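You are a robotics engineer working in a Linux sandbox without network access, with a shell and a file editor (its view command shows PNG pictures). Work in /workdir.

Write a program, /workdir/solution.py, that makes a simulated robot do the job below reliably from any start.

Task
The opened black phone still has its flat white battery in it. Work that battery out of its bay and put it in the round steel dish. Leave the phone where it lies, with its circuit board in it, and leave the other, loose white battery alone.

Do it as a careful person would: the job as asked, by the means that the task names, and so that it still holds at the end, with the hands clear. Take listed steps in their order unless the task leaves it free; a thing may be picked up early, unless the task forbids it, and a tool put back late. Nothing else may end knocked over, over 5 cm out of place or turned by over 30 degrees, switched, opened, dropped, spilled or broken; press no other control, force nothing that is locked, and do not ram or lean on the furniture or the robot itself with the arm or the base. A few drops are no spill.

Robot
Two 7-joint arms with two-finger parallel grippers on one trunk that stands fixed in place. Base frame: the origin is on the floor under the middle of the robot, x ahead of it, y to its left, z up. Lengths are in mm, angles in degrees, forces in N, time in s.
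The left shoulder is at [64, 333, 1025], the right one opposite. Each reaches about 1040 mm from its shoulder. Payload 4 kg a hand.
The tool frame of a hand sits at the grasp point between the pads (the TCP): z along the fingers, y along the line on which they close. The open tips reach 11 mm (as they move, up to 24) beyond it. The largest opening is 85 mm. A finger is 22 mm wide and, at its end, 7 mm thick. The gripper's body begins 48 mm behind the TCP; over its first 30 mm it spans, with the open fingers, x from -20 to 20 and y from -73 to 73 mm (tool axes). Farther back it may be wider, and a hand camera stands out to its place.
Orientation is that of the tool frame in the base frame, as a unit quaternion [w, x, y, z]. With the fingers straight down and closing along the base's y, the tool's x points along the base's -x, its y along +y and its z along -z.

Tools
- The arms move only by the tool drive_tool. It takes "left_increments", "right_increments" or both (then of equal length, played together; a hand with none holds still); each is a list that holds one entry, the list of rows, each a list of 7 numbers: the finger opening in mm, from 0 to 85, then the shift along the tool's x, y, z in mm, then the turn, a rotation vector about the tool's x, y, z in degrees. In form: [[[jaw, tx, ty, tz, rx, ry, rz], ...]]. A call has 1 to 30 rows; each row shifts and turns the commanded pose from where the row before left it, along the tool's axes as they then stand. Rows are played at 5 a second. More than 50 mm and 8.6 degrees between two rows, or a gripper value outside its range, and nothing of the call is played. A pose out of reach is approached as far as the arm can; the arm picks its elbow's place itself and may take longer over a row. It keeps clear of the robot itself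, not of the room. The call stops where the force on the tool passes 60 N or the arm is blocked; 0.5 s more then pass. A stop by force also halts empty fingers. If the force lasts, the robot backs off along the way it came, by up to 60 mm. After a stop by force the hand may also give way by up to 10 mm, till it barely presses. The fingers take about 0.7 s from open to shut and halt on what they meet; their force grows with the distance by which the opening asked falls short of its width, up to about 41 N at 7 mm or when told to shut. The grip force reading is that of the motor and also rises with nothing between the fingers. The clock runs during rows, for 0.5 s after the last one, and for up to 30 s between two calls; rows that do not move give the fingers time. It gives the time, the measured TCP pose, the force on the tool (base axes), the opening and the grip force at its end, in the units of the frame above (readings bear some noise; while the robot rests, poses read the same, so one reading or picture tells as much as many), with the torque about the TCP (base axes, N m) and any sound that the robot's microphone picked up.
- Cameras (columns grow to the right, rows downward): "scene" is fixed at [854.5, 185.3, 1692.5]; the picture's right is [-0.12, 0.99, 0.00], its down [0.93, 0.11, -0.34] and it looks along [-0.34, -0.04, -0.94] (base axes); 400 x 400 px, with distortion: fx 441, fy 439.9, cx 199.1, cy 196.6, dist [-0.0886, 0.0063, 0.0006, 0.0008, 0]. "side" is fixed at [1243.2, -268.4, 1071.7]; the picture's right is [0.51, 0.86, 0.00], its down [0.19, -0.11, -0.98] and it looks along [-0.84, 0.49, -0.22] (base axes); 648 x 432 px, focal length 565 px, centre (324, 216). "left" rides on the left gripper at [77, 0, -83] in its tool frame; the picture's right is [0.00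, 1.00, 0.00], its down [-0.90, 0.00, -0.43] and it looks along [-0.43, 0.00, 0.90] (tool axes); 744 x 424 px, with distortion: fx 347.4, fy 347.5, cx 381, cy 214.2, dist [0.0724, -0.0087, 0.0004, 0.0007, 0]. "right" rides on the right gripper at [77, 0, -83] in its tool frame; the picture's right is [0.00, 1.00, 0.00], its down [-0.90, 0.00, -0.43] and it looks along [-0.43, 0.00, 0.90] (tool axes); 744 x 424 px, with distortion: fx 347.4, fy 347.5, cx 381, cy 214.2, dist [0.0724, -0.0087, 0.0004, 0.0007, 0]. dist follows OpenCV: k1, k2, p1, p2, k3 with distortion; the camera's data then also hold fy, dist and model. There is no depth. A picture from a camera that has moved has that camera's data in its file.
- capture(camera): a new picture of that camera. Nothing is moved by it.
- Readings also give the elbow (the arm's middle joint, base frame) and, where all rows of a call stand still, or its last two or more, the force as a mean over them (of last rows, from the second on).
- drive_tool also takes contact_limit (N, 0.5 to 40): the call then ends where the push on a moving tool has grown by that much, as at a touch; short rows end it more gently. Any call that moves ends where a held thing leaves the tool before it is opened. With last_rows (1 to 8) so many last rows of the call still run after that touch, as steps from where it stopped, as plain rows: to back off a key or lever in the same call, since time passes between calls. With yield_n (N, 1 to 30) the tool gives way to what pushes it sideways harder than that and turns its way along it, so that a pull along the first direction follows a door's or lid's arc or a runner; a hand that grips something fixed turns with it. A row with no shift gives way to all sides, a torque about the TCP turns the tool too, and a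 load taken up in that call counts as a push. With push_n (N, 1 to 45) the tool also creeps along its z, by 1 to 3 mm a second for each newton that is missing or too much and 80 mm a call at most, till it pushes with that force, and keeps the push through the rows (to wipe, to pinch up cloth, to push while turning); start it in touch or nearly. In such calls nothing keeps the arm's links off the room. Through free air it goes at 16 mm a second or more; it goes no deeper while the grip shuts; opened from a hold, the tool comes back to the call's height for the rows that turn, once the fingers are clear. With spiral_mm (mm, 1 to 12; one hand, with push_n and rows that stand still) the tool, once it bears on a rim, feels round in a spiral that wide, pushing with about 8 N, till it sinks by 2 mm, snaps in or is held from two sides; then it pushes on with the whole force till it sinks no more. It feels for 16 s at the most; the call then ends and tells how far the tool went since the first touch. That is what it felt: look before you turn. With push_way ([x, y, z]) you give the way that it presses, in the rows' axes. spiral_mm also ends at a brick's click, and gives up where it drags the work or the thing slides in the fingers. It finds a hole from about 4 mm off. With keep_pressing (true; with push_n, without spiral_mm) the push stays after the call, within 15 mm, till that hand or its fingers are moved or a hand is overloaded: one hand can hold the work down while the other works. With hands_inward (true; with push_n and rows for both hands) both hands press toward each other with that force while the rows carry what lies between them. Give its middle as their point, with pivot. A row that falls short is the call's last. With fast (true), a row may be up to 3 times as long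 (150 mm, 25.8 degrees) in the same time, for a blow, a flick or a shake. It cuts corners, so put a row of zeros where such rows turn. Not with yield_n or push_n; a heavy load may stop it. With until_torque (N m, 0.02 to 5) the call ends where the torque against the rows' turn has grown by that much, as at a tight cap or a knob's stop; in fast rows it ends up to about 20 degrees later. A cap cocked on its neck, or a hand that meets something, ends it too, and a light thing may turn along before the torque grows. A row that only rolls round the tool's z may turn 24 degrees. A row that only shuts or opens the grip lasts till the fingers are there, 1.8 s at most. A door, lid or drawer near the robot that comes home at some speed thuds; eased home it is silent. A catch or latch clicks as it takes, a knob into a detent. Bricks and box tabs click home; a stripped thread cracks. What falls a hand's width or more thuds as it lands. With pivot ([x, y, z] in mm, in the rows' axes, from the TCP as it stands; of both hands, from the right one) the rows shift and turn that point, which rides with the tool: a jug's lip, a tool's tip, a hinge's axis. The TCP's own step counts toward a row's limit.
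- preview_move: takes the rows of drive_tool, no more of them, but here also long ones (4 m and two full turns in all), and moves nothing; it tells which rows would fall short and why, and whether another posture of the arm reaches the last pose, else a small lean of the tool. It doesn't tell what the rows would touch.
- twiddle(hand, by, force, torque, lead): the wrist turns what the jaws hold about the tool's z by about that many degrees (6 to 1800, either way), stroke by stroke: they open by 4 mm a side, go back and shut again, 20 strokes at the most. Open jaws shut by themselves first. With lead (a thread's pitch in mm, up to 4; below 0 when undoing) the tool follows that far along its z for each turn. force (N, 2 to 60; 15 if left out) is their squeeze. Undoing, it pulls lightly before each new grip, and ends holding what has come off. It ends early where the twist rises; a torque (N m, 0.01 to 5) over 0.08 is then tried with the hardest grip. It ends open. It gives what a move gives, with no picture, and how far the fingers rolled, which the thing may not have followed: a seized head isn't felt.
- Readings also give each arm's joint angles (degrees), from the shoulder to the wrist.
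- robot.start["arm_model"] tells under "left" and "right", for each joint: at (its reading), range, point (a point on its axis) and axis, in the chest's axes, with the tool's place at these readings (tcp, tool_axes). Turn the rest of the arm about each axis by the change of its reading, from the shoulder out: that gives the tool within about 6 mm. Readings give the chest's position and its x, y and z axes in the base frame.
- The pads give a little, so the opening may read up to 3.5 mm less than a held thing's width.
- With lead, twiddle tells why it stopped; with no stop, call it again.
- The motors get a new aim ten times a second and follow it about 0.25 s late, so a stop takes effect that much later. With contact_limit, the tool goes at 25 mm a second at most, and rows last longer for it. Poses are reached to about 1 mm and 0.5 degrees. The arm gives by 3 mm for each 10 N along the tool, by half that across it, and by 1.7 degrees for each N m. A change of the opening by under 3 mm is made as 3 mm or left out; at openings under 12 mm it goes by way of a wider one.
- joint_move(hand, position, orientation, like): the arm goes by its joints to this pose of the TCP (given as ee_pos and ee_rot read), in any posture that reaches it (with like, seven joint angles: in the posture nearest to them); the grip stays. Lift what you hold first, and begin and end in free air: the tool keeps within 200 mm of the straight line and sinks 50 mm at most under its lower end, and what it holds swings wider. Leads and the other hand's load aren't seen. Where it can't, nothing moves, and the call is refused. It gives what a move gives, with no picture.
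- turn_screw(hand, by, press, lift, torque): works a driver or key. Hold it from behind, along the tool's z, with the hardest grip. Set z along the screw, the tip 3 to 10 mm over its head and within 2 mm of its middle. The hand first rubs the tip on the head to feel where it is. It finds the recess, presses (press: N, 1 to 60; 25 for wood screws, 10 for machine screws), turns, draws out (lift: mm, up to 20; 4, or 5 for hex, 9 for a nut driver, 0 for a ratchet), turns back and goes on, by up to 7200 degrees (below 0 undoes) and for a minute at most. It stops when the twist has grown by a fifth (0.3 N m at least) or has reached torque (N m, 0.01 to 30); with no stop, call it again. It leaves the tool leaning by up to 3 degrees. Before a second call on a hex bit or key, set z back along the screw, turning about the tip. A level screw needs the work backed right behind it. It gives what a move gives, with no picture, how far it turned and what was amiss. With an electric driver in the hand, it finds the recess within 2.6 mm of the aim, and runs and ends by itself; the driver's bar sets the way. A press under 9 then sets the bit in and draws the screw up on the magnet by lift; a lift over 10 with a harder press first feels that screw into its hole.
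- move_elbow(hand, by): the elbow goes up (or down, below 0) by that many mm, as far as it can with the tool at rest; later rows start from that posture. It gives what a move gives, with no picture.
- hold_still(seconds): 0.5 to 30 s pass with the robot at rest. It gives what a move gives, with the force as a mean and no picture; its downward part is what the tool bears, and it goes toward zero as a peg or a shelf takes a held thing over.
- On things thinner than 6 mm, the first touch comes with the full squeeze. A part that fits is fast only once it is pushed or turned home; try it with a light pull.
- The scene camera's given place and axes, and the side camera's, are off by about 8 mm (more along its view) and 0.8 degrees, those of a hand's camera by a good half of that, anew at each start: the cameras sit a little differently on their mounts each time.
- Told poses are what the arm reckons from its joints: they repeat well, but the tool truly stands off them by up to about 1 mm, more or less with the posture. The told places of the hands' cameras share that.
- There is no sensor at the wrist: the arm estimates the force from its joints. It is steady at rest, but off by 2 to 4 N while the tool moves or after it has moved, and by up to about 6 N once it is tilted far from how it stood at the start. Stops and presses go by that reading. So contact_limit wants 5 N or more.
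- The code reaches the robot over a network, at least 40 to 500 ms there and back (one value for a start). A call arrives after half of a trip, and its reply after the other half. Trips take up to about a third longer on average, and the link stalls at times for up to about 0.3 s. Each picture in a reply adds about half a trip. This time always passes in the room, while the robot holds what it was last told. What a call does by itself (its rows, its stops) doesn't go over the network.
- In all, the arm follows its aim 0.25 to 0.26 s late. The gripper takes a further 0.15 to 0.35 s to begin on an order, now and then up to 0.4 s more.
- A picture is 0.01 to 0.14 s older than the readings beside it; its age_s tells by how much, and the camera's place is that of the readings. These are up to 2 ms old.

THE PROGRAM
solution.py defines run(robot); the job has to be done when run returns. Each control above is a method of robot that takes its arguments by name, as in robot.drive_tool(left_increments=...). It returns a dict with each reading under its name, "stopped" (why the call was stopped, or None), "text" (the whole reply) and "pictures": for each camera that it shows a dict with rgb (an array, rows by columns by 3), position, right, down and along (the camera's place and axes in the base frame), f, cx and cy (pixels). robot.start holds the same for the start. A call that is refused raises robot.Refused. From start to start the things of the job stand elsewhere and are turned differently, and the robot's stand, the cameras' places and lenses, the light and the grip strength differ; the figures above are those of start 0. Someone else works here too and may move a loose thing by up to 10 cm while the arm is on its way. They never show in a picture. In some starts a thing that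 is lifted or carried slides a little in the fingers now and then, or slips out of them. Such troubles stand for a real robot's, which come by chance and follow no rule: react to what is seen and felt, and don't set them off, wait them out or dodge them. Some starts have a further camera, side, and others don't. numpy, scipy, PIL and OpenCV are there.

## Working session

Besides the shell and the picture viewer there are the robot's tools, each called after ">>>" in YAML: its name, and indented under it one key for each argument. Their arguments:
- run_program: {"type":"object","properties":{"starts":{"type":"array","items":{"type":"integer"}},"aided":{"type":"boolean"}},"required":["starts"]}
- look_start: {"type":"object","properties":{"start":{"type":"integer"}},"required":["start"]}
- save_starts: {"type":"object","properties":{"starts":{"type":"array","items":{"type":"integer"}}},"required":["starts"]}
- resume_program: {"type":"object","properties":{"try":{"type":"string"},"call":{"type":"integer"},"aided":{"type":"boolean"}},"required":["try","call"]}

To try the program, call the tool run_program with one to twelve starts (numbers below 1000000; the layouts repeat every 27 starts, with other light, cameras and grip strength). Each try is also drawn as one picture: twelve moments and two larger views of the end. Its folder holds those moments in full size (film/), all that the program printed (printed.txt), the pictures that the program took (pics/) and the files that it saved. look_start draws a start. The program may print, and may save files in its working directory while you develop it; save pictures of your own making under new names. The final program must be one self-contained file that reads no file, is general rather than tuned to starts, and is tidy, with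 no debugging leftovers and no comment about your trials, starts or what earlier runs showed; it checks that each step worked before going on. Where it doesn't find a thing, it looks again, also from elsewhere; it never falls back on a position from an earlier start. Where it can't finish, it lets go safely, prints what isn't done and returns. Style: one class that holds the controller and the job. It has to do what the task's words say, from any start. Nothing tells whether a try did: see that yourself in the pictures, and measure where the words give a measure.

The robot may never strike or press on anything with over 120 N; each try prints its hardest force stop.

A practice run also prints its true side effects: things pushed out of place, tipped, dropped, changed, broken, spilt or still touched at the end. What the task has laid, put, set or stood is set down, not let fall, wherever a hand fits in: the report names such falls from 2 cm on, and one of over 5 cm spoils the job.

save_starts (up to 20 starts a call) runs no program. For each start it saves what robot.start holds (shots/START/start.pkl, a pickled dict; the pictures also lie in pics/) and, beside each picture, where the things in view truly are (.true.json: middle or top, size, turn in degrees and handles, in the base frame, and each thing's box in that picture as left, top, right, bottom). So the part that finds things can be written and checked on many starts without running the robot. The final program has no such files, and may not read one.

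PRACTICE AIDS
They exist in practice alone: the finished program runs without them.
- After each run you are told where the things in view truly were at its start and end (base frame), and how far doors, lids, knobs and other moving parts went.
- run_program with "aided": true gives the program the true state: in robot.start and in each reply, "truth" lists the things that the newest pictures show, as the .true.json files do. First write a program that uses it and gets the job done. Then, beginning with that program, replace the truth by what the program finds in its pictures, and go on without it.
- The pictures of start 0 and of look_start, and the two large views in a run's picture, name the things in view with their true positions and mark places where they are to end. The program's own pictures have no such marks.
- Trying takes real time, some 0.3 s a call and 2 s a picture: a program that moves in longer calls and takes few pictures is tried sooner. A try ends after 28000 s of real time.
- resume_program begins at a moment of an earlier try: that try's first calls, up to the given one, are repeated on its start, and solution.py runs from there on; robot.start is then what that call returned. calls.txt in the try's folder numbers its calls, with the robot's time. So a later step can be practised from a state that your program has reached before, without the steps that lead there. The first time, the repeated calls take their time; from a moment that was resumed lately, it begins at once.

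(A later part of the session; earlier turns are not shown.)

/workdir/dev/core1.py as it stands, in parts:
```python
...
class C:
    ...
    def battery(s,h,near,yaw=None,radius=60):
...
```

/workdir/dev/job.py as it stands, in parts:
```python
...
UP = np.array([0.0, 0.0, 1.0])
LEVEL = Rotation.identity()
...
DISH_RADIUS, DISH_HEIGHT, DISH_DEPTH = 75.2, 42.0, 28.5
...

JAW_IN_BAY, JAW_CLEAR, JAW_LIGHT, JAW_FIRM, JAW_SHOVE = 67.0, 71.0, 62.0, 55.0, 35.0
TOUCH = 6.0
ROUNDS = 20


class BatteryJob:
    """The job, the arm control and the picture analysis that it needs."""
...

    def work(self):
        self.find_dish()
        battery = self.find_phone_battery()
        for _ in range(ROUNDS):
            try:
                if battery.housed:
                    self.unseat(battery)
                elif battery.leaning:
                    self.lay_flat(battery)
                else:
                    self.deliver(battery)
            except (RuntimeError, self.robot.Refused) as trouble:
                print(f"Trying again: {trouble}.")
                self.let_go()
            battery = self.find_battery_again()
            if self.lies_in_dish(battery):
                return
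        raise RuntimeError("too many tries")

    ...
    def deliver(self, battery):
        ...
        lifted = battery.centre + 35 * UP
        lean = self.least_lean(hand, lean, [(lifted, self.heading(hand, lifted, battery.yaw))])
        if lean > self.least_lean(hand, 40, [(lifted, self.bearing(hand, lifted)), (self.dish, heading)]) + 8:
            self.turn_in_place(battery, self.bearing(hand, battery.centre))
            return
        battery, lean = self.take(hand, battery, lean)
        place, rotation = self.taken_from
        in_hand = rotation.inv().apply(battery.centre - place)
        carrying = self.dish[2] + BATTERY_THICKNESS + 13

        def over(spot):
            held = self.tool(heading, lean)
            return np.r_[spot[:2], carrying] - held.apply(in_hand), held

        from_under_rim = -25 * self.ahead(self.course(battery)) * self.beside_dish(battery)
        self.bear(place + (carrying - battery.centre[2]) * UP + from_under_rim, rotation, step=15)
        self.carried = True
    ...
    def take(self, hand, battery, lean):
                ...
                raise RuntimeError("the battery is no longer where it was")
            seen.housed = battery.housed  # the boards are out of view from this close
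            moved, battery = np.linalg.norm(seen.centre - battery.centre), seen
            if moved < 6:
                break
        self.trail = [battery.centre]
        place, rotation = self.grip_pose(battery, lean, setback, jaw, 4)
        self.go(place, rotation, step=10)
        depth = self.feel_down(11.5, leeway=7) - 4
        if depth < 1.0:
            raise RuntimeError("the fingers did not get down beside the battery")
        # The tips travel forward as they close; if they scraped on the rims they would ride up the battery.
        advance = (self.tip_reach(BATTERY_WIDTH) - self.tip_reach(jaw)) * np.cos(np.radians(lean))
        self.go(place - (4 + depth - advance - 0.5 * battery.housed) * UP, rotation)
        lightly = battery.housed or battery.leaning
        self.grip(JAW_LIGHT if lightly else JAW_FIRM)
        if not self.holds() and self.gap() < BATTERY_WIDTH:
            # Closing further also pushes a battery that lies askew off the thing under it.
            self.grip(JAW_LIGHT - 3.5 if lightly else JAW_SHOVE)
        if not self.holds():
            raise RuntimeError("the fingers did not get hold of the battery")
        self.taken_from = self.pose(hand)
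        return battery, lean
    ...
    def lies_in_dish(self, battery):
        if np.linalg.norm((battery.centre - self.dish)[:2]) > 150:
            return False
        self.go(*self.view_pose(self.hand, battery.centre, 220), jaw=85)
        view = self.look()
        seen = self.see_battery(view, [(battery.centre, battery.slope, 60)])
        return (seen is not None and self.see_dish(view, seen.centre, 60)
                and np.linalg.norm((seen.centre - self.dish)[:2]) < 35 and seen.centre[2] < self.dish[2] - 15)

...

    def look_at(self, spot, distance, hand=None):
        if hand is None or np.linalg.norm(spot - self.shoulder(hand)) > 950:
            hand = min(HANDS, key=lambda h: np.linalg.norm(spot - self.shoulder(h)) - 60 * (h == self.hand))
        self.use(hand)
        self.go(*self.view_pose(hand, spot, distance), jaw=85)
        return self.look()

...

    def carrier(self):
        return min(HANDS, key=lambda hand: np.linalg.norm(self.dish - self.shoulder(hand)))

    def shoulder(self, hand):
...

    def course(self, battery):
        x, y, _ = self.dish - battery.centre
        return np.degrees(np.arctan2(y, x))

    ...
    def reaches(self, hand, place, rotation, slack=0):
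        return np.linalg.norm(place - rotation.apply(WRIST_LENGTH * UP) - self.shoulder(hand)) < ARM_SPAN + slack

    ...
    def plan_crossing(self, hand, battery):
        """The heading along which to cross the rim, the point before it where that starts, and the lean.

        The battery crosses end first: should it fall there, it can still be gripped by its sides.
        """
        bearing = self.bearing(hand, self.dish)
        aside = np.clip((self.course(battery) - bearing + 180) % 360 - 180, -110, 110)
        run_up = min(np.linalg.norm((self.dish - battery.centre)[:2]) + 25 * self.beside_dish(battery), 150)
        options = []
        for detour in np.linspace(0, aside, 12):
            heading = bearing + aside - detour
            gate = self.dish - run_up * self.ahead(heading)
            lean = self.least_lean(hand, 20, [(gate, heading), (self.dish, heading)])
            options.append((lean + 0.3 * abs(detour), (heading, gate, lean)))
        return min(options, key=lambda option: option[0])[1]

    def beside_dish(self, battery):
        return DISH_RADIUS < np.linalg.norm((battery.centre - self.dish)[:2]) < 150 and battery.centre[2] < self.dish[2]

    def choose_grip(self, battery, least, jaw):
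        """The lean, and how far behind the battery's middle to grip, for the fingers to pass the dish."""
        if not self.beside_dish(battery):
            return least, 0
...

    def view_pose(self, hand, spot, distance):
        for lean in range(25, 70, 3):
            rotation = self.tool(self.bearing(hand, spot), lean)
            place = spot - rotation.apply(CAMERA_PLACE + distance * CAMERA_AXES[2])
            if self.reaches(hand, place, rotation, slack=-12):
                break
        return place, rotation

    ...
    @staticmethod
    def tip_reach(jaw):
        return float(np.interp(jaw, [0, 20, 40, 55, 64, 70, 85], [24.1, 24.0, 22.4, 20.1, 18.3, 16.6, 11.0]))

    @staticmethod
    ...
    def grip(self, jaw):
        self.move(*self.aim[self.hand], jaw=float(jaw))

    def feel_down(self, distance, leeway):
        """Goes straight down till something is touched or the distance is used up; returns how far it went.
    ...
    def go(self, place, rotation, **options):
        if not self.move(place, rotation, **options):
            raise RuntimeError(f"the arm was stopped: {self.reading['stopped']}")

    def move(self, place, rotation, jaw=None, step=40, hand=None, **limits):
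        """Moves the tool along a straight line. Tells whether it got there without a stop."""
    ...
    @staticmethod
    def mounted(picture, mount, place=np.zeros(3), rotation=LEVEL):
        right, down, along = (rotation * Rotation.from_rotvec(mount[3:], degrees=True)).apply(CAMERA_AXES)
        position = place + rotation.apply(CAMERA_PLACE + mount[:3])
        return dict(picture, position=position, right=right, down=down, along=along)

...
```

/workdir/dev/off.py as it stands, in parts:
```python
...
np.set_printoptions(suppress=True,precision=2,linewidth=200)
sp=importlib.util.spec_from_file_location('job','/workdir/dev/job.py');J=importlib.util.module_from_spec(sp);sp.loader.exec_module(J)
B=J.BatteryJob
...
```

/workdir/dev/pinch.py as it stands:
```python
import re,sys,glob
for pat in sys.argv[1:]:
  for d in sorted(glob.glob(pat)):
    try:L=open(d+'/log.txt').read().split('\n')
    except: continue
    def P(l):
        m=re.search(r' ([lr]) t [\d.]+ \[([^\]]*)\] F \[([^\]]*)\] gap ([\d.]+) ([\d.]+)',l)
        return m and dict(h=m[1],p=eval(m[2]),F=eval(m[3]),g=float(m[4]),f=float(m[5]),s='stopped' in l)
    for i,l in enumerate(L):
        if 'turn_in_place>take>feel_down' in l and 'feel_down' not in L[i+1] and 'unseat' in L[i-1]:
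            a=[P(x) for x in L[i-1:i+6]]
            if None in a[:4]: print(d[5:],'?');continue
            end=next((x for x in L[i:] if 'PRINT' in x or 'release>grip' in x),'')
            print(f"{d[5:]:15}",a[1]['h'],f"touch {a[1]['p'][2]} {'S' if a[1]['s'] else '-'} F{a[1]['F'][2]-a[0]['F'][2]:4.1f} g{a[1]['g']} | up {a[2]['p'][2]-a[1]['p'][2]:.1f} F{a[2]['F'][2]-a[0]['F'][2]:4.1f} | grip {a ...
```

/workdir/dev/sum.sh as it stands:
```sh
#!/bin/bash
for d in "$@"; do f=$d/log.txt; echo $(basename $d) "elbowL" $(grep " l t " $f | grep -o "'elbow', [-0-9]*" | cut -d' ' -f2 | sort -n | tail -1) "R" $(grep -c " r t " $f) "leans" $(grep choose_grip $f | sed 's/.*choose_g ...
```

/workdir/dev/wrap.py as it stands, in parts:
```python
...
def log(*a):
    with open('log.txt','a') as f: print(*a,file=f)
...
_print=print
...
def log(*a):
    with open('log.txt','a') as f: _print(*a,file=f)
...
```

```bash
cd /workdir && python - <<'E'
p='dev/job.py';s=open(p).read()
def rep(a,b):
    global s
    assert s.count(a)==1,(a,s.count(a));s=s.replace(a,b)
rep('''        depth = self.feel_down(11.5, leeway=7) - 4
        if depth < 1.0:
''','''        lowered = self.feel_down(11.5, leeway=7)
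        if lowered < 5:
''')
rep('''        self.go(place - (4 + depth - advance - 0.5 * battery.housed) * UP, rotation)
''','''        self.go(place + (advance + 0.5 * battery.housed - lowered) * UP, rotation)
''')
rep('BATTERY_THICKNESS + 13','BATTERY_THICKNESS + RIM_CLEARANCE')
rep('''TOUCH = 6.0
ROUNDS = 20
''','''RIM_CLEARANCE = 12.0  # under the carried battery
TOUCH = 6.0  # force that ends a feeling move
ROUNDS = 20  # grips allowed for the whole job
''')
rep('''JAW_IN_BAY, JAW_CLEAR, JAW_LIGHT, JAW_FIRM, JAW_SHOVE = 67.0, 71.0, 62.0, 55.0, 35.0
''','''JAW_IN_BAY, JAW_CLEAR = 67.0, 71.0  # openings to go down with: on the phone's rims, and anywhere else
JAW_LIGHT, JAW_FIRM, JAW_SHOVE = 62.0, 55.0, 35.0
''')
rep('''    def work(self):
''','''    def work(self):
        """Takes the step that the battery's place calls for and looks at the outcome, till it lies in the dish."""
''')
rep('''    def beside_dish(self, battery):
        return DISH_RADIUS < np.linalg.norm((battery.centre - self.dish)[:2]) < 150 and battery.centre[2] < self.dish[2]
''','''    def beside_dish(self, battery):
        return DISH_RADIUS < self.from_dish(battery) < 150 and battery.centre[2] < self.dish[2]

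    def from_dish(self, battery):
        return np.linalg.norm((battery.centre - self.dish)[:2])
''')
rep('''        if np.linalg.norm((battery.centre - self.dish)[:2]) > 150:
''','''        """Whether a picture from straight above shows the battery down inside the rim."""
        if self.from_dish(battery) > 150:
''')
rep('''np.linalg.norm((seen.centre - self.dish)[:2]) < 35''','''self.from_dish(seen) < 35''')
rep('''np.linalg.norm((self.dish - battery.centre)[:2]) + 25''','''self.from_dish(battery) + 25''')
rep('''    def carrier(self):
''','''    def carrier(self):
        """The hand that is nearer to the dish."""
''')
rep('''    def course(self, battery):
''','''    def course(self, battery):
        """The heading from the battery to the dish."""
''')
rep('''    def view_pose(self, hand, spot, distance):
''','''    def view_pose(self, hand, spot, distance):
        """The pose in which the hand's camera looks at the spot from as nearly above as the arm reaches."""
''')
rep('''    def tip_reach(jaw):
''','''    def tip_reach(jaw):
        """How far the fingertips reach beyond the TCP at this opening."""
''')
rep('''    def look_at(self, spot, distance, hand=None):
''','''    def look_at(self, spot, distance, hand=None):
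        """A picture of the spot, taken by the given hand if that reaches it, else by the nearer one."""
''')
rep('''    def mounted(picture, mount, place=np.zeros(3), rotation=LEVEL):
''','''    def mounted(picture, mount, place=(0, 0, 0), rotation=LEVEL):
        """The picture with the place and axes of a camera that sits on the tool as mount says."""
''')
open(p,'w').write(s)
E
awk 'length>120{print FILENAME": "FNR": "length}' dev/job.py; python -m pyflakes dev/job.py 2>&1 | head; sed -n 66,190p dev/job.py
```

```text
python3.13: No module named pyflakes
            print(f"Not done: the battery is not known to be in the dish ({trouble}).")
        try:
            self.let_go()
            self.rest(self.hand)
        except (RuntimeError, self.robot.Refused) as trouble:
            print(f"Not done: the hand could not be drawn clear ({trouble}).")

    def work(self):
        """Takes the step that the battery's place calls for and looks at the outcome, till it lies in the dish."""
        self.find_dish()
        battery = self.find_phone_battery()
        for _ in range(ROUNDS):
            try:
                if battery.housed:
                    self.unseat(battery)
                elif battery.leaning:
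                    self.lay_flat(battery)
                else:
                    self.deliver(battery)
            except (RuntimeError, self.robot.Refused) as trouble:
                print(f"Trying again: {trouble}.")
                self.let_go()
            battery = self.find_battery_again()
            if self.lies_in_dish(battery):
                return
        raise RuntimeError("too many tries")

    def unseat(self, battery):
        """Raises the battery out of its bay and lays it across the phone's rims, clear of the board."""
        across = battery.yaw + 90
        across += np.clip(self.fold(self.bearing(self.carrier(), battery.centre) - across), -20, 20)
        self.turn_in_place(battery, across)

    def turn_in_place(self, battery, yaw):
        """Lays the battery down where it is, with its length along the given heading."""
        headings = {hand: [self.heading(hand, battery.centre, line) for line in (battery.yaw, yaw)]
                    for hand in sorted(HANDS, key=lambda hand: hand != self.hand)}
        leans = {hand: self.least_lean(hand, 18, [(battery.centre, heading) for heading in headings[hand]])
                 for hand in headings}
        hand = min(leans, key=leans.get)
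        self.take(hand, battery, leans[hand])
        place, rotation = self.taken_from
        self.bear(place + 8 * UP, rotation, step=3)
        pivot = place + rotation.apply(self.grip_point(BATTERY_WIDTH))
        turned = self.turn("z", headings[hand][1] - headings[hand][0])
        place, rotation = pivot + turned.apply(place - pivot), turned * rotation
        self.bear(place + 8 * UP, rotation)
        self.bear(place + (BAY_DEPTH * battery.housed + 0.5) * UP, rotation, step=3)
        self.release()

    def lay_flat(self, battery):
        """Draws a battery that leans on the dish's rim towards its lower end, and lowers it there."""
        heading = self.heading(self.hand, battery.centre, battery.yaw)
        self.take(self.hand, battery, self.least_lean(self.hand, 20, [(battery.centre, heading)]))
        place, rotation = self.taken_from
        downhill = battery.slope.apply(UP) * [1, 1, 0]
        self.bear(place + 5 * UP + 38 * downhill / np.linalg.norm(downhill), rotation, step=8)
        self.feel_down(self.fingertips()[2] - BENCH[2] - 2, leeway=10)
        self.release()

    def deliver(self, battery):
        """Carries the loose battery just over the dish's rim and sets it down in the middle."""
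        hand = self.carrier()
        heading, gate, lean = self.plan_crossing(hand, battery)
        if np.isinf(lean):
            raise RuntimeError("the dish is out of reach")
        lifted = battery.centre + 35 * UP
        lean = self.least_lean(hand, lean, [(lifted, self.heading(hand, lifted, battery.yaw))])
        if lean > self.least_lean(hand, 40, [(lifted, self.bearing(hand, lifted)), (self.dish, heading)]) + 8:
            self.turn_in_place(battery, self.bearing(hand, battery.centre))
            return
        battery, lean = self.take(hand, battery, lean)
        place, rotation = self.taken_from
        in_hand = rotation.inv().apply(battery.centre - place)
        carrying = self.dish[2] + BATTERY_THICKNESS + RIM_CLEARANCE

        def over(spot):
            held = self.tool(heading, lean)
            return np.r_[spot[:2], carrying] - held.apply(in_hand), held

        from_under_rim = -25 * self.ahead(self.course(battery)) * self.beside_dish(battery)
        self.bear(place + (carrying - battery.centre[2]) * UP + from_under_rim, rotation, step=15)
        self.carried = True
        self.bear(*over(gate))
        for spot in self.dish_spots():
            if not self.reaches(hand, *over(spot), slack=4):
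                continue
            self.bear(*over(spot))
            if self.see_dish(self.look(), spot, 130):
                break
        else:
            self.let_go()
            self.find_dish()
            return
        if not self.reaches(hand, *over(self.dish), slack=4):
            heading = self.bearing(hand, self.dish)
        if not self.reaches(hand, *over(self.dish), slack=4):
            raise RuntimeError("the dish is out of reach with this grip")
        self.bear(*over(self.dish))
        to_floor = carrying - BATTERY_THICKNESS - (self.dish[2] - DISH_DEPTH)
        lowered = self.feel_down(to_floor + 4, leeway=12)
        if not self.holds():
            raise RuntimeError("the battery slipped out over the dish")
        if lowered < to_floor - 15:
            self.bear(*over(self.dish), step=15)
            raise RuntimeError("the battery did not go down into the dish")
        self.release()

    def take(self, hand, battery, lean):
        """Grips the battery across its width. Returns the battery as last seen and the fingers' lean."""
        if np.isinf(lean):
            raise RuntimeError("the battery is out of reach")
        self.use(hand)
        jaw = JAW_IN_BAY if battery.housed else JAW_CLEAR
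        lean, setback = self.choose_grip(battery, lean, jaw)
        self.go(*self.grip_pose(battery, lean, setback, jaw, 30, back=25), jaw=jaw)
        for _ in range(3):
            self.go(*self.grip_pose(battery, lean, setback, jaw, 0, back=25), step=15)
            seen = self.see_battery(self.look(), [(battery.centre, battery.slope, 40)])
            if seen is None and self.beside_dish(battery):
                break  # the rim hides one of its ends from here
            if seen is None:
                raise RuntimeError("the battery is no longer where it was")
            seen.housed = battery.housed  # the boards are out of view from this close
            moved, battery = np.linalg.norm(seen.centre - battery.centre), seen
```

```bash
cd /workdir && cat dev/job.py dev/wrap.py > solution.py
```

```text
(no output)
```

>>> run_program:
  starts: [297,298,299,300,301,302,303,304,305,306,307,323]

```text
start 297: the program ran to its end; ended at 92 s after 43 calls; force stops 0; side effects: none; picture: runs/034_start297/film.png
truly, at the start (base frame, mm): phone battery middle [755.0, 34.0, 767.0], turned -92.0 degrees; steel parts dish middle [697.0, 360.0, 781.0], turned -168.0 degrees; swollen battery middle [675.0, -599.0, 764.0], turned -82.0 degrees; glued back cover middle [675.0, -750.0, 768.0], turned -86.0 degrees; customer phone middle [675.0, -750.0, 764.0], turned -86.0 degrees
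truly, at the end (base frame, mm): phone battery middle [697.0, 358.0, 776.0], turned 100.0 degrees; steel parts dish middle [697.0, 360.0, 781.0], turned -168.0 degrees; swollen battery middle [675.0, -599.0, 764.0], turned -82.0 degrees; camera gasket middle [764.0, 193.0, 763.0], turned -58.0 degrees
truly, parts that move: sprung arm of the tweezers turns from 4 (shut) to 0 (open) degrees: 4.2 at the start, 4.2 to 4.2 on the way, 4.2 at the end; screwdriver swivel cap turns from 0 (shut) to 360 (open) degrees: -0 at the start, -0 to -0 on the way, -0 at the end
The battery lies in the dish.

start 298: the program ran to its end; ended at 86 s after 43 calls; force stops 0; side effects: none; picture: runs/034_start298/film.png
truly, at the start (base frame, mm): phone battery middle [723.0, 59.0, 767.0], turned -92.0 degrees; steel parts dish middle [710.0, 423.0, 781.0], turned 104.0 degrees; sprung arm of the tweezers middle [706.0, -72.0, 767.0], turned to 4.2 degrees (shut 4.0, open 0.0); steel tweezers middle [708.0, -70.0, 763.0], turned 52.0 degrees
truly, at the end (base frame, mm): phone battery middle [711.0, 421.0, 776.0], turned 92.0 degrees; steel parts dish middle [710.0, 423.0, 781.0], turned 104.0 degrees; camera gasket middle [732.0, 218.0, 763.0], turned -58.0 degrees; main board middle [725.0, 127.0, 766.0], turned -92.0 degrees
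truly, parts that move: sprung arm of the tweezers turns from 4 (shut) to 0 (open) degrees: 4.2 at the start, 4.2 to 4.2 on the way, 4.2 at the end; screwdriver swivel cap turns from 0 (shut) to 360 (open) degrees: -0 at the start, -0 to -0 on the way, -0 at the end
The battery lies in the dish.

start 299: the program ran to its end; ended at 79 s after 43 calls; force stops 0; side effects: none; picture: runs/034_start299/film.png
truly, at the start (base frame, mm): phone battery middle [673.0, 146.0, 767.0], turned -92.0 degrees; steel parts dish middle [749.0, 417.0, 781.0], turned 2.0 degrees; steel tweezers middle [658.0, 17.0, 763.0], turned 52.0 degrees; sprung arm of the tweezers middle [656.0, 15.0, 767.0], turned to 4.2 degrees (shut 4.0, open 0.0); opened phone middle [673.0, 159.0, 765.0], turned -92.0 degrees; pry tool middle [726.0, 22.0, 763.0], turned -126.0 degrees; camera gasket middle [682.0, 305.0, 763.0], turned -58.0 degrees; main board middle [675.0, 214.0, 766.0], turned -92.0 degrees; repair mat middle [725.0, 137.0, 762.0], turned -90.0 degrees
truly, at the end (base frame, mm): phone battery middle [749.0, 414.0, 776.0], turned 74.0 degrees; steel parts dish middle [749.0, 417.0, 781.0], turned 2.0 degrees; board screw middle [672.0, 217.0, 764.0], turned -92.0 degrees; main board middle [675.0, 214.0, 766.0], turned -92.0 degrees; camera gasket middle [682.0, 305.0, 763.0], turned -58.0 degrees; opened phone middle [674.0, 159.0, 765.0], turned -92.0 degrees; swollen battery middle [625.0, -599.0, 764.0], turned -82.0 degrees; speaker cover middle [753.0, 262.0, 763.0], turned -104.0 degrees; repair mat middle [725.0, 137.0, 762.0], turned -90.0 degrees; sprung arm of the tweezers middle [656.0, 15.0, 767.0], turned to 4.2 degrees (shut 4.0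, open 0.0); steel tweezers middle [658.0, 17.0, 763.0], turned 52.0 degrees
truly, parts that move: sprung arm of the tweezers turns from 4 (shut) to 0 (open) degrees: 4.2 at the start, 4.2 to 4.2 on the way, 4.2 at the end; screwdriver swivel cap turns from 0 (shut) to 360 (open) degrees: -0 at the start, -0 to -0 on the way, -0 at the end
The battery lies in the dish.

start 300: the program ran to its end; ended at 94 s after 43 calls; force stops 0; side effects: none; picture: runs/034_start300/film.png
truly, at the start (base frame, mm): phone battery middle [673.0, -47.0, 767.0], turned -92.0 degrees; steel parts dish middle [777.0, 224.0, 781.0], turned -104.0 degrees; sprung arm of the tweezers middle [656.0, -178.0, 767.0], turned to 4.2 degrees (shut 4.0, open 0.0); steel tweezers middle [658.0, -176.0, 763.0], turned 52.0 degrees; opened phone middle [673.0, -34.0, 765.0], turned -92.0 degrees; main board middle [675.0, 22.0, 766.0], turned -92.0 degrees; pry tool middle [726.0, -171.0, 763.0], turned -126.0 degrees; camera gasket middle [682.0, 112.0, 763.0], turned -58.0 degrees; repair mat middle [725.0, -56.0, 762.0], turned -90.0 degrees; screwdriver swivel cap middle [784.0, -206.0, 770.0], turned to -0.0 degrees (shut 0.0, open 360.0); cleaning brush middle [788.0, -114.0, 772.0], turned -118.0 degrees; back cover middle [761.0, -277.0, 761.0], turned -180.0 degrees
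truly, at the end (base frame, mm): phone battery middle [775.0, 223.0, 776.0], turned 69.0 degrees; steel parts dish middle [777.0, 224.0, 781.0], turned -104.0 degrees; camera gasket middle [682.0, 112.0, 763.0], turned -58.0 degrees; steel tweezers middle [658.0, -176.0, 763.0], turned 52.0 degrees; sprung arm of the tweezers middle [656.0, -178.0, 767.0], turned to 4.2 degrees (shut 4.0, open 0.0); swollen battery middle [625.0, -649.0, 764.0], turned -82.0 degrees; board screw middle [672.0, 24.0, 764.0], turned -92.0 degrees; back cover middle [761.0, -277.0, 761.0], turned -180.0 degrees; main board middle [675.0, 22.0, 766.0], turned -92.0 degrees; inner frame middle [765.0, -274.0, 766.0], turned 179.0 degrees
truly, parts that move: sprung arm of the tweezers turns from 4 (shut) to 0 (open) degrees: 4.2 at the start, 4.2 to 4.2 on the way, 4.2 at the end; screwdriver swivel cap turns from 0 (shut) to 360 (open) degrees: -0 at the start, -0 to -0 on the way, -0 at the end
The battery lies in the dish.

start 301: the program ran to its end; ended at 95 s after 47 calls; force stops 0; side effects: none; picture: runs/034_start301/film.png
truly, at the start (base frame, mm): phone battery middle [723.0, -154.0, 767.0], turned -92.0 degrees; steel parts dish middle [776.0, 115.0, 781.0], turned 118.0 degrees; camera gasket middle [732.0, 5.0, 763.0], turned -58.0 degrees; main board middle [725.0, -86.0, 766.0], turned -92.0 degrees; opened phone middle [723.0, -141.0, 765.0], turned -92.0 degrees; sprung arm of the tweezers middle [706.0, -285.0, 767.0], turned to 4.2 degrees (shut 4.0, open 0.0); steel tweezers middle [707.0, -283.0, 763.0], turned 52.0 degrees; speaker cover middle [803.0, -38.0, 763.0], turned -104.0 degrees
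truly, at the end (base frame, mm): phone battery middle [777.0, 117.0, 776.0], turned -127.0 degrees; steel parts dish middle [776.0, 115.0, 781.0], turned 118.0 degrees; steel tweezers middle [707.0, -283.0, 763.0], turned 52.0 degrees; sprung arm of the tweezers middle [706.0, -285.0, 767.0], turned to 4.2 degrees (shut 4.0, open 0.0)
truly, parts that move: sprung arm of the tweezers turns from 4 (shut) to 0 (open) degrees: 4.2 at the start, 4.2 to 4.2 on the way, 4.2 at the end; screwdriver swivel cap turns from 0 (shut) to 360 (open) degrees: -0 at the start, -0 to -0 on the way, -0 at the end
The battery lies in the dish.

start 302: the program ran to its end; ended at 109 s after 59 calls; force stops 0; side effects: none; picture: runs/034_start302/film.png
truly, at the start (base frame, mm): phone battery middle [673.0, -110.0, 767.0], turned -92.0 degrees; steel parts dish middle [642.0, 233.0, 781.0], turned 36.0 degrees; sprung arm of the tweezers middle [656.0, -241.0, 767.0], turned to 4.2 degrees (shut 4.0, open 0.0); steel tweezers middle [657.0, -239.0, 763.0], turned 52.0 degrees; opened phone middle [673.0, -97.0, 765.0], turned -92.0 degrees; main board middle [675.0, -42.0, 766.0], turned -92.0 degrees; pry tool middle [726.0, -234.0, 763.0], turned -126.0 degrees; repair mat middle [725.0, -119.0, 762.0], turned -90.0 degrees; camera gasket middle [682.0, 49.0, 763.0], turned -58.0 degrees; screwdriver swivel cap middle [784.0, -269.0, 770.0], turned to -0.0 degrees (shut 0.0, open 360.0); cleaning brush middle [788.0, -177.0, 772.0], turned -118.0 degrees; precision screwdriver middle [814.0, -217.0, 770.0], turned -120.0 degrees; inner frame middle [765.0, -337.0, 766.0], turned 179.0 degrees; back cover middle [761.0, -340.0, 761.0], turned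 -180.0 degrees; speaker cover middle [753.0, 6.0, 763.0], turned -104.0 degrees; fingerprint sensor middle [789.0, -25.0, 763.0], turned -94.0 degrees
truly, at the end (base frame, mm): phone battery middle [642.0, 235.0, 776.0], turned -85.0 degrees; steel parts dish middle [642.0, 233.0, 781.0], turned 36.0 degrees; steel tweezers middle [657.0, -239.0, 763.0], turned 52.0 degrees; sprung arm of the tweezers middle [656.0, -241.0, 767.0], turned to 4.2 degrees (shut 4.0, open 0.0); pry tool middle [726.0, -234.0, 763.0], turned -126.0 degrees; back cover middle [761.0, -340.0, 761.0], turned -180.0 degrees; inner frame middle [765.0, -337.0, 766.0], turned 179.0 degrees; swollen battery middle [625.0, -649.0, 764.0], turned -82.0 degrees; camera gasket middle [682.0, 49.0, 763.0], turned -58.0 degrees
truly, parts that move: sprung arm of the tweezers turns from 4 (shut) to 0 (open) degrees: 4.2 at the start, 4.2 to 4.2 on the way, 4.2 at the end; screwdriver swivel cap turns from 0 (shut) to 360 (open) degrees: -0 at the start, -0 to -0 on the way, -0 at the end
Trying again: the battery slipped out.
The battery lies in the dish.

start 303: the program ran to its end; ended at 92 s after 43 calls; force stops 0; side effects: none; picture: runs/034_start303/film.png
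truly, at the start (base frame, mm): phone battery middle [654.0, -16.0, 767.0], turned -92.0 degrees; steel parts dish middle [827.0, 264.0, 781.0], turned 45.0 degrees; sprung arm of the tweezers middle [637.0, -147.0, 767.0], turned to 4.2 degrees (shut 4.0, open 0.0); steel tweezers middle [639.0, -145.0, 763.0], turned 52.0 degrees; opened phone middle [654.0, -3.0, 765.0], turned -92.0 degrees; pry tool middle [707.0, -140.0, 763.0], turned -126.0 degrees; repair mat middle [706.0, -25.0, 762.0], turned -90.0 degrees; main board middle [656.0, 52.0, 766.0], turned -92.0 degrees; screwdriver swivel cap middle [765.0, -175.0, 770.0], turned to -0.0 degrees (shut 0.0, open 360.0); cleaning brush middle [769.0, -83.0, 772.0], turned -118.0 degrees; precision screwdriver middle [795.0, -123.0, 770.0], turned -120.0 degrees; inner frame middle [746.0, -242.0, 766.0], turned 179.0 degrees; back cover middle [742.0, -245.0, 761.0], turned -180.0 degrees; camera gasket middle [663.0, 143.0, 763.0], turned -58.0 degrees; speaker cover middle [734.0, 100.0, 763.0], turned -104.0 degrees; fingerprint sensor middle [770.0, 69.0, 763.0], turned -94.0 degrees
truly, at the end (base frame, mm): phone battery middle [826.0, 263.0, 776.0], turned 53.0 degrees; steel parts dish middle [827.0, 264.0, 781.0], turned 45.0 degrees; camera gasket middle [663.0, 143.0, 763.0], turned -58.0 degrees; steel tweezers middle [639.0, -145.0, 763.0], turned 52.0 degrees; sprung arm of the tweezers middle [637.0, -147.0, 767.0], turned to 4.2 degrees (shut 4.0, open 0.0); main board middle [656.0, 52.0, 766.0], turned -92.0 degrees; back cover middle [742.0, -245.0, 761.0], turned -180.0 degrees; inner frame middle [746.0, -242.0, 766.0], turned 179.0 degrees; speaker cover middle [734.0, 100.0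, 763.0], turned -104.0 degrees
truly, parts that move: sprung arm of the tweezers turns from 4 (shut) to 0 (open) degrees: 4.2 at the start, 4.2 to 4.2 on the way, 4.2 at the end; screwdriver swivel cap turns from 0 (shut) to 360 (open) degrees: -0 at the start, -0 to -0 on the way, -0 at the end
The battery lies in the dish.

start 304: the program ran to its end; ended at 76 s after 43 calls; force stops 0; side effects: none; picture: runs/034_start304/film.png
truly, at the start (base frame, mm): phone battery middle [723.0, 19.0, 767.0], turned -92.0 degrees; steel parts dish middle [766.0, 362.0, 781.0], turned 88.0 degrees; sprung arm of the tweezers middle [706.0, -112.0, 767.0], turned to 4.2 degrees (shut 4.0, open 0.0); steel tweezers middle [708.0, -110.0, 763.0], turned 52.0 degrees; opened phone middle [723.0, 32.0, 765.0], turned -92.0 degrees; main board middle [725.0, 87.0, 766.0], turned -92.0 degrees; pry tool middle [776.0, -105.0, 763.0], turned -126.0 degrees
truly, at the end (base frame, mm): phone battery middle [767.0, 359.0, 776.0], turned 83.0 degrees; steel parts dish middle [766.0, 362.0, 781.0], turned 88.0 degrees; camera gasket middle [732.0, 178.0, 763.0], turned -58.0 degrees; main board middle [725.0, 87.0, 766.0], turned -92.0 degrees
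truly, parts that move: sprung arm of the tweezers turns from 4 (shut) to 0 (open) degrees: 4.2 at the start, 4.2 to 4.2 on the way, 4.2 at the end; screwdriver swivel cap turns from 0 (shut) to 360 (open) degrees: -0 at the start, -0 to -0 on the way, -0 at the end
The battery lies in the dish.

start 305: the program ran to its end; ended at 96 s after 47 calls; force stops 0; side effects: none; picture: runs/034_start305/film.png
truly, at the start (base frame, mm): phone battery middle [723.0, -167.0, 767.0], turned -92.0 degrees; steel parts dish middle [737.0, 144.0, 781.0], turned 168.0 degrees; sprung arm of the tweezers middle [706.0, -298.0, 767.0], turned to 4.2 degrees (shut 4.0, open 0.0); steel tweezers middle [707.0, -296.0, 763.0], turned 52.0 degrees; opened phone middle [723.0, -154.0, 765.0], turned -92.0 degrees; main board middle [725.0, -99.0, 766.0], turned -92.0 degrees; pry tool middle [776.0, -291.0, 763.0], turned -126.0 degrees; repair mat middle [775.0, -176.0, 762.0], turned -90.0 degrees; camera gasket middle [732.0, -8.0, 763.0], turned -58.0 degrees; cleaning brush middle [838.0, -234.0, 772.0], turned -118.0 degrees; screwdriver swivel cap middle [834.0, -326.0, 770.0], turned to -0.0 degrees (shut 0.0, open 360.0); speaker cover middle [803.0, -51.0, 763.0], turned -104.0 degrees
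truly, at the end (base frame, mm): phone battery middle [737.0, 145.0, 776.0], turned -120.0 degrees; steel parts dish middle [737.0, 144.0, 781.0], turned 168.0 degrees; steel tweezers middle [707.0, -296.0, 763.0], turned 52.0 degrees; sprung arm of the tweezers middle [706.0, -298.0, 767.0], turned to 4.2 degrees (shut 4.0, open 0.0); pry tool middle [776.0, -291.0, 763.0], turned -126.0 degrees
truly, parts that move: sprung arm of the tweezers turns from 4 (shut) to 0 (open) degrees: 4.2 at the start, 4.2 to 4.2 on the way, 4.2 at the end; screwdriver swivel cap turns from 0 (shut) to 360 (open) degrees: -0 at the start, -0 to -0 on the way, -0 at the end
The battery lies in the dish.

start 306: the program ran to its end; ended at 151 s after 69 calls; force stops 0; side effects: none; picture: runs/034_start306/film.png
truly, at the start (base frame, mm): phone battery middle [723.0, -132.0, 767.0], turned -92.0 degrees; steel parts dish middle [646.0, 257.0, 781.0], turned 91.0 degrees; camera gasket middle [732.0, 27.0, 763.0], turned -58.0 degrees; opened phone middle [723.0, -119.0, 765.0], turned -92.0 degrees
truly, at the end (base frame, mm): phone battery middle [646.0, 259.0, 776.0], turned -79.0 degrees; steel parts dish middle [646.0, 257.0, 781.0], turned 91.0 degrees; steel tweezers middle [707.0, -261.0, 763.0], turned 52.0 degrees; sprung arm of the tweezers middle [706.0, -263.0, 767.0], turned to 4.2 degrees (shut 4.0, open 0.0); swollen battery middle [675.0, -599.0, 764.0], turned -82.0 degrees
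truly, parts that move: sprung arm of the tweezers turns from 4 (shut) to 0 (open) degrees: 4.2 at the start, 4.2 to 4.2 on the way, 4.2 at the end; screwdriver swivel cap turns from 0 (shut) to 360 (open) degrees: -0 at the start, -0 to -0 on the way, -0 at the end
Trying again: the battery slipped out.
Trying again: the battery slipped out.
The battery lies in the dish.

start 307: the program ran to its end; ended at 91 s after 55 calls; force stops 0; side effects: none; picture: runs/034_start307/film.png
truly, at the start (base frame, mm): phone battery middle [673.0, 102.0, 767.0], turned -92.0 degrees; steel parts dish middle [687.0, 401.0, 781.0], turned -130.0 degrees; swollen battery middle [625.0, -649.0, 764.0], turned -82.0 degrees; camera gasket middle [682.0, 261.0, 763.0], turned -58.0 degrees; main board middle [675.0, 170.0, 766.0], turned -92.0 degrees; glued back cover middle [625.0, -800.0, 768.0], turned -86.0 degrees; speaker cover middle [753.0, 218.0, 763.0], turned -104.0 degrees; customer phone middle [625.0, -800.0, 764.0], turned -86.0 degrees
truly, at the end (base frame, mm): phone battery middle [687.0, 399.0, 776.0], turned 87.0 degrees; steel parts dish middle [687.0, 401.0, 781.0], turned -130.0 degrees; camera gasket middle [682.0, 261.0, 763.0], turned -58.0 degrees; board screw middle [672.0, 173.0, 764.0], turned -92.0 degrees; main board middle [675.0, 170.0, 766.0], turned -92.0 degrees; opened phone middle [673.0, 115.0, 765.0], turned -92.0 degrees; speaker cover middle [753.0, 218.0, 763.0], turned -104.0 degrees; swollen battery middle [625.0, -649.0, 764.0], turned -82.0 degrees; repair mat middle [725.0, 93.0, 762.0], turned -90.0 degrees
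truly, parts that move: sprung arm of the tweezers turns from 4 (shut) to 0 (open) degrees: 4.2 at the start, 4.2 to 4.2 on the way, 4.2 at the end; screwdriver swivel cap turns from 0 (shut) to 360 (open) degrees: -0 at the start, -0 to -0 on the way, -0 at the end
Trying again: the battery slipped out.
The battery lies in the dish.

start 323: the program ran to its end; ended at 86 s after 43 calls; force stops 0; side effects: none; picture: runs/034_start323/film.png
truly, at the start (base frame, mm): phone battery middle [723.0, 71.0, 767.0], turned -92.0 degrees; steel parts dish middle [748.0, 427.0, 781.0], turned -83.0 degrees; swollen battery middle [675.0, -649.0, 764.0], turned -82.0 degrees
truly, at the end (base frame, mm): phone battery middle [749.0, 424.0, 776.0], turned 86.0 degrees; steel parts dish middle [748.0, 427.0, 781.0], turned -83.0 degrees; camera gasket middle [732.0, 230.0, 763.0], turned -58.0 degrees; main board middle [725.0, 139.0, 766.0], turned -92.0 degrees; opened phone middle [723.0, 84.0, 765.0], turned -92.0 degrees
truly, parts that move: sprung arm of the tweezers turns from 4 (shut) to 0 (open) degrees: 4.2 at the start, 4.2 to 4.2 on the way, 4.2 at the end; screwdriver swivel cap turns from 0 (shut) to 360 (open) degrees: -0 at the start, -0 to -0 on the way, -0 at the end
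The battery lies in the dish.
```

```bash
cd /workdir && dev/sum.sh runs/034*; grep -l "leant\|hardest press" runs/034*/log.txt; python dev/pinch.py 'runs/034*' | grep -c ok;  python dev/pinch.py 'runs/034*' | grep -v ok
```

```text
034_start297 elbowL 364 R 1 leans (21,0) (20,0) hard 0
034_start298 elbowL 369 R 1 leans (18,0) (20,0) hard 0
034_start299 elbowL 370 R 1 leans (18,0) (20,0) hard 0
034_start300 elbowL 340 R 1 leans (18,0) (20,0) hard 0
034_start301 elbowL 338 R 16 leans (18,0) (21,0) hard 0
034_start302 elbowL 341 R 16 leans (18,0) (20,0) (20,0) hard 0
034_start303 elbowL 345 R 1 leans (18,0) (20,0) hard 0
034_start304 elbowL 353 R 1 leans (18,0) (20,0) hard 0
034_start305 elbowL 338 R 16 leans (18,0) (22,0) hard 0
034_start306 elbowL 343 R 16 leans (18,0) (20,0) (20,0) (20,0) hard 0
034_start307 elbowL 360 R 1 leans (18,0) (20,0) (20,0) hard 0
034_start323 elbowL 370 R 1 leans (18,0) (20,0) hard 0
12
```

```bash
cd /workdir && cat > dev/rnd.py <<'E'

_bear=BatteryJob.bear
_rng=np.random.default_rng();BUDGET=[7]
def bear(s,place,rotation,step=30):
    p0,R0=s.aim[s.hand];who=_tb.extract_stack()[-2].name
    far=np.linalg.norm((place-p0)[:2]);turn=np.degrees((R0.inv()*rotation).magnitude())
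    pr=0.55 if who=='deliver' and far>25 else 0.3 if turn>20 else 0.1 if who=='deliver' else 0
    if BUDGET[0] and _rng.random()<pr:
        BUDGET[0]-=1;f=_rng.random()*(0.55 if np.linalg.norm((place-s.dish)[:2])<60 else 0.9)
        p,R=p0+f*(place-p0),R0*Rotation.from_rotvec(f*(R0.inv()*rotation).as_rotvec())
        j=s.jaw[s.hand];s.move(p,R,step=step);s.move(place,rotation,step=step,jaw=75);s.grip(j);log('INJECT',who,p)
    return _bear(s,place,rotation,step)
BatteryJob.bear=bear
ROUNDS=26
def print(*a):
    if not a[0].startswith('Trying again: the battery slipped out.'): _print(*a)
    log('PRINT',*a)
E
cat dev/job.py dev/wrap.py dev/rnd.py > solution.py
```

```text
(no output)
```

>>> run_program:
  starts: [1,9,13,14,19,10,22,25]
  aided: true

```text
start 1: the program ran to its end; ended at 116 s after 62 calls; force stops 0; side effects: phone battery was let fall 4 cm into its place; picture: runs/035_start1/film.png
truly, at the start (base frame, mm): phone battery middle [723.0, 59.0, 767.0], turned -92.0 degrees; steel parts dish middle [710.0, 423.0, 781.0], turned 104.0 degrees; swollen battery middle [675.0, -649.0, 764.0], turned -82.0 degrees
truly, at the end (base frame, mm): phone battery middle [711.0, 421.0, 776.0], turned 92.0 degrees; steel parts dish middle [710.0, 423.0, 781.0], turned 104.0 degrees; camera gasket middle [732.0, 218.0, 763.0], turned -58.0 degrees; main board middle [725.0, 127.0, 766.0], turned -92.0 degrees
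truly, parts that move: sprung arm of the tweezers turns from 4 (shut) to 0 (open) degrees: 4.2 at the start, 4.2 to 4.2 on the way, 4.2 at the end; screwdriver swivel cap turns from 0 (shut) to 360 (open) degrees: -0 at the start, -0 to -0 on the way, -0 at the end
The battery lies in the dish.

start 9: the program ran to its end; ended at 191 s after 100 calls; force stops 0; side effects: none; picture: runs/035_start9/film.png
truly, at the start (base frame, mm): phone battery middle [723.0, -132.0, 767.0], turned -92.0 degrees; steel parts dish middle [646.0, 257.0, 781.0], turned 91.0 degrees
truly, at the end (base frame, mm): phone battery middle [647.0, 255.0, 776.0], turned 102.0 degrees; steel parts dish middle [646.0, 257.0, 781.0], turned 91.0 degrees; steel tweezers middle [707.0, -261.0, 763.0], turned 52.0 degrees; sprung arm of the tweezers middle [706.0, -263.0, 767.0], turned to 4.2 degrees (shut 4.0, open 0.0); swollen battery middle [675.0, -599.0, 764.0], turned -82.0 degrees
truly, parts that move: sprung arm of the tweezers turns from 4 (shut) to 0 (open) degrees: 4.2 at the start, 4.2 to 4.2 on the way, 4.2 at the end; screwdriver swivel cap turns from 0 (shut) to 360 (open) degrees: -0 at the start, -0 to -0 on the way, -0 at the end
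The battery lies in the dish.

start 13: the program ran to its end; ended at 201 s after 101 calls; force stops 0; side effects: none; picture: runs/035_start13/film.png
truly, at the start (base frame, mm): phone battery middle [773.0, -166.0, 767.0], turned -92.0 degrees; steel parts dish middle [890.0, 294.0, 781.0], turned 143.0 degrees
truly, at the end (base frame, mm): phone battery middle [893.0, 295.0, 776.0], turned -156.0 degrees; steel parts dish middle [890.0, 294.0, 781.0], turned 144.0 degrees; steel tweezers middle [757.0, -295.0, 763.0], turned 52.0 degrees; sprung arm of the tweezers middle [756.0, -297.0, 767.0], turned to 4.2 degrees (shut 4.0, open 0.0)
truly, parts that move: sprung arm of the tweezers turns from 4 (shut) to 0 (open) degrees: 4.2 at the start, 4.2 to 4.2 on the way, 4.2 at the end; screwdriver swivel cap turns from 0 (shut) to 360 (open) degrees: -0 at the start, -0 to -0 on the way, -0 at the end
The battery lies in the dish.

start 14: the program ran to its end; ended at 319 s after 183 calls; force stops 0; side effects: none; picture: runs/035_start14/film.png
truly, at the start (base frame, mm): phone battery middle [773.0, -183.0, 767.0], turned -92.0 degrees; steel parts dish middle [748.0, 130.0, 781.0], turned -11.0 degrees; sprung arm of the tweezers middle [756.0, -314.0, 767.0], turned to 4.2 degrees (shut 4.0, open 0.0); steel tweezers middle [757.0, -312.0, 763.0], turned 52.0 degrees; opened phone middle [773.0, -170.0, 765.0], turned -92.0 degrees; main board middle [775.0, -115.0, 766.0], turned -92.0 degrees
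truly, at the end (base frame, mm): phone battery middle [746.0, 130.0, 776.0], turned 63.0 degrees; steel parts dish middle [748.0, 130.0, 781.0], turned -11.0 degrees; steel tweezers middle [763.0, -327.0, 763.0], turned 54.0 degrees; sprung arm of the tweezers middle [761.0, -329.0, 767.0], turned to 4.2 degrees (shut 4.0, open 0.0)
truly, parts that move: sprung arm of the tweezers turns from 4 (shut) to 0 (open) degrees: 4.2 at the start, 4.2 to 4.2 on the way, 4.2 at the end; screwdriver swivel cap turns from 0 (shut) to 360 (open) degrees: -0 at the start, -0 to -0 on the way, -0 at the end
The battery lies in the dish.

start 19: the program ran to its end; ended at 652 s after 307 calls; force stops 0; side effects: phone was pushed out of place; phone was to be left alone; picture: runs/035_start19/film.png
truly, at the start (base frame, mm): phone battery middle [673.0, -110.0, 767.0], turned -92.0 degrees; steel parts dish middle [724.0, 139.0, 781.0], turned -5.0 degrees; camera gasket middle [682.0, 49.0, 763.0], turned -58.0 degrees; main board middle [675.0, -42.0, 766.0], turned -92.0 degrees; speaker cover middle [753.0, 6.0, 763.0], turned -104.0 degrees; opened phone middle [673.0, -97.0, 765.0], turned -92.0 degrees; sprung arm of the tweezers middle [656.0, -241.0, 767.0], turned to 4.2 degrees (shut 4.0, open 0.0); steel tweezers middle [657.0, -239.0, 763.0], turned 52.0 degrees; sim tray middle [813.0, 5.0, 765.0], turned -85.0 degrees
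truly, at the end (base frame, mm): phone battery middle [725.0, 135.0, 776.0], turned 64.0 degrees; steel parts dish middle [724.0, 139.0, 781.0], turned -5.0 degrees; steel tweezers middle [665.0, -245.0, 763.0], turned 43.0 degrees; sprung arm of the tweezers middle [662.0, -248.0, 767.0], turned to 4.2 degrees (shut 4.0, open 0.0); swollen battery middle [625.0, -599.0, 764.0], turned -82.0 degrees; pry tool middle [726.0, -234.0, 763.0], turned -126.0 degrees; camera gasket middle [683.0, 61.0, 762.0], turned -50.0 degrees; back cover middle [761.0, -339.0, 761.0], turned -180.0 degrees; inner frame middle [765.0, -336.0, 766.0], turned 179.0 degrees; main board middle [769.0, 98.0, 813.0], turned -2.0 degrees; board screw middle [766.0, 96.0, 812.0], turned -2.0 degrees
truly, parts that move: sprung arm of the tweezers turns from 4 (shut) to 0 (open) degrees: 4.2 at the start, 4.2 to 4.2 on the way, 4.2 at the end; screwdriver swivel cap turns from 0 (shut) to 360 (open) degrees: -0 at the start, -0 to -0 on the way, -0 at the end
Trying again: the fingers did not get hold of the battery.
Trying again: the fingers did not get hold of the battery.
Trying again: the fingers did not get down beside the battery.
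Trying again: the fingers did not get down beside the battery.
Trying again: the fingers did not get down beside the battery.
Trying again: the fingers did not get hold of the battery.
Trying again: the battery slipped out over the dish.
Trying again: the battery is no longer where it was.
Trying again: the battery is no longer where it was.
The battery lies in the dish.

start 10: the program ran to its end; ended at 197 s after 106 calls; force stops 0; side effects: none; picture: runs/035_start10/film.png
truly, at the start (base frame, mm): phone battery middle [673.0, 102.0, 767.0], turned -92.0 degrees; steel parts dish middle [687.0, 401.0, 781.0], turned -130.0 degrees; swollen battery middle [625.0, -649.0, 764.0], turned -82.0 degrees; glued back cover middle [625.0, -800.0, 768.0], turned -86.0 degrees; customer phone middle [625.0, -800.0, 764.0], turned -86.0 degrees
truly, at the end (base frame, mm): phone battery middle [686.0, 410.0, 776.0], turned 90.0 degrees; steel parts dish middle [687.0, 402.0, 781.0], turned -131.0 degrees; camera gasket middle [682.0, 261.0, 763.0], turned -58.0 degrees; board screw middle [672.0, 173.0, 764.0], turned -92.0 degrees; main board middle [675.0, 171.0, 766.0], turned -92.0 degrees; opened phone middle [673.0, 115.0, 765.0], turned -92.0 degrees; speaker cover middle [753.0, 218.0, 763.0], turned -104.0 degrees; swollen battery middle [625.0, -649.0, 764.0], turned -82.0 degrees; repair mat middle [725.0, 93.0, 762.0], turned -90.0 degrees
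truly, parts that move: sprung arm of the tweezers turns from 4 (shut) to 0 (open) degrees: 4.2 at the start, 4.2 to 4.2 on the way, 4.2 at the end; screwdriver swivel cap turns from 0 (shut) to 360 (open) degrees: -0 at the start, -0 to -0 on the way, -0 at the end
The battery lies in the dish.

start 22: the program ran to its end; ended at 78 s after 45 calls; force stops 0; side effects: none; picture: runs/035_start22/film.png
truly, at the start (base frame, mm): phone battery middle [652.0, -16.0, 767.0], turned -92.0 degrees; steel parts dish middle [667.0, 258.0, 781.0], turned 54.0 degrees; sprung arm of the tweezers middle [635.0, -147.0, 767.0], turned to 4.2 degrees (shut 4.0, open 0.0); steel tweezers middle [637.0, -145.0, 763.0], turned 52.0 degrees; camera gasket middle [661.0, 143.0, 763.0], turned -58.0 degrees; opened phone middle [652.0, -3.0, 765.0], turned -92.0 degrees; pry tool middle [705.0, -140.0, 763.0], turned -126.0 degrees
truly, at the end (base frame, mm): phone battery middle [667.0, 257.0, 776.0], turned 87.0 degrees; steel parts dish middle [667.0, 258.0, 781.0], turned 54.0 degrees; camera gasket middle [661.0, 143.0, 763.0], turned -58.0 degrees; steel tweezers middle [637.0, -145.0, 763.0], turned 52.0 degrees; board screw middle [651.0, 55.0, 764.0], turned -92.0 degrees; sprung arm of the tweezers middle [635.0, -147.0, 767.0], turned to 4.2 degrees (shut 4.0, open 0.0); main board middle [654.0, 52.0, 766.0], turned -92.0 degrees; back cover middle [740.0, -245.0, 761.0], turned -180.0 degrees; inner frame middle [744.0, -242.0, 766.0], turned 179.0 degrees; speaker cover middle [732.0, 100.0, 763.0], turned -104.0 degrees
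truly, parts that move: sprung arm of the tweezers turns from 4 (shut) to 0 (open) degrees: 4.2 at the start, 4.2 to 4.2 on the way, 4.2 at the end; screwdriver swivel cap turns from 0 (shut) to 360 (open) degrees: -0 at the start, -0 to -0 on the way, -0 at the end
The battery lies in the dish.

start 25: the program ran to its end; ended at 194 s after 108 calls; force stops 0; side effects: phone battery was let fall 4 cm into its place; picture: runs/035_start25/film.png
truly, at the start (base frame, mm): phone battery middle [673.0, -183.0, 767.0], turned -92.0 degrees; steel parts dish middle [941.0, 60.0, 781.0], turned 92.0 degrees; camera gasket middle [682.0, -24.0, 763.0], turned -58.0 degrees; sprung arm of the tweezers middle [656.0, -314.0, 767.0], turned to 4.2 degrees (shut 4.0, open 0.0); steel tweezers middle [657.0, -312.0, 763.0], turned 52.0 degrees
truly, at the end (base frame, mm): phone battery middle [944.0, 58.0, 776.0], turned 177.0 degrees; steel parts dish middle [941.0, 60.0, 781.0], turned 92.0 degrees; sprung arm of the tweezers middle [656.0, -314.0, 767.0], turned to 4.2 degrees (shut 4.0, open 0.0); steel tweezers middle [658.0, -312.0, 763.0], turned 52.0 degrees; pry tool middle [726.0, -307.0, 763.0], turned -126.0 degrees; opened phone middle [674.0, -170.0, 765.0], turned -92.0 degrees; back cover middle [761.0, -412.0, 761.0], turned -180.0 degrees; inner frame middle [765.0, -409.0, 766.0], turned 179.0 degrees; swollen battery middle [625.0, -649.0, 764.0], turned -82.0 degrees; screwdriver swivel cap middle [784.0, -342.0, 770.0], turned to -0.0 degrees (shut 0.0, open 360.0); repair mat middle [725.0, -192.0, 762.0], turned -90.0 degrees
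truly, parts that move: sprung arm of the tweezers turns from 4 (shut) to 0 (open) degrees: 4.2 at the start, 4.2 to 4.2 on the way, 4.2 at the end; screwdriver swivel cap turns from 0 (shut) to 360 (open) degrees: -0 at the start, -0 to -0 on the way, -0 at the end
The battery lies in the dish.
```

```bash
cd /workdir && dev/sum.sh runs/035* | cut -c1-150; grep -c INJECT runs/035*/log.txt | cut -d: -f2 | tr '\n' ' '; grep -l "leant\|hardest press" runs/035*/log.txt
```

```text
035_start1 elbowL 372 R 1 leans (18,0) (20,0) (20,0) hard 0
035_start10 elbowL 369 R 1 leans (18,0) (20,0) (20,0) (20,0) (20,0) (20,0) hard 0
035_start13 elbowL 343 R 18 leans (18,0) (31,0) (25,0) (20,0) (24,0) hard 0
035_start14 elbowL 338 R 18 leans (18,0) (34,0) (20,0) (20,0) (20,0) (20,0) (20,0) (20,0) (20,0) (20,0) hard 0
035_start19 elbowL 339 R 18 leans (18,0) (20,0) (20,0) (20,0) (20,0) (20,0) (20,0) (20,0) (20,0) (20,0) (20,0) (20,0) (20,0) (20,0) (20,0) (20,0) (20,
035_start22 elbowL 340 R 1 leans (18,0) (20,0) hard 0
035_start25 elbowL 339 R 30 leans (18,0) (18,0) (41,0) (41,0) (40,0) (40,0) hard 0
035_start9 elbowL 419 R 16 leans (18,0) (20,0) (20,0) (20,0) (20,0) hard 0
3 2 3 7 7 1 4 3 
```

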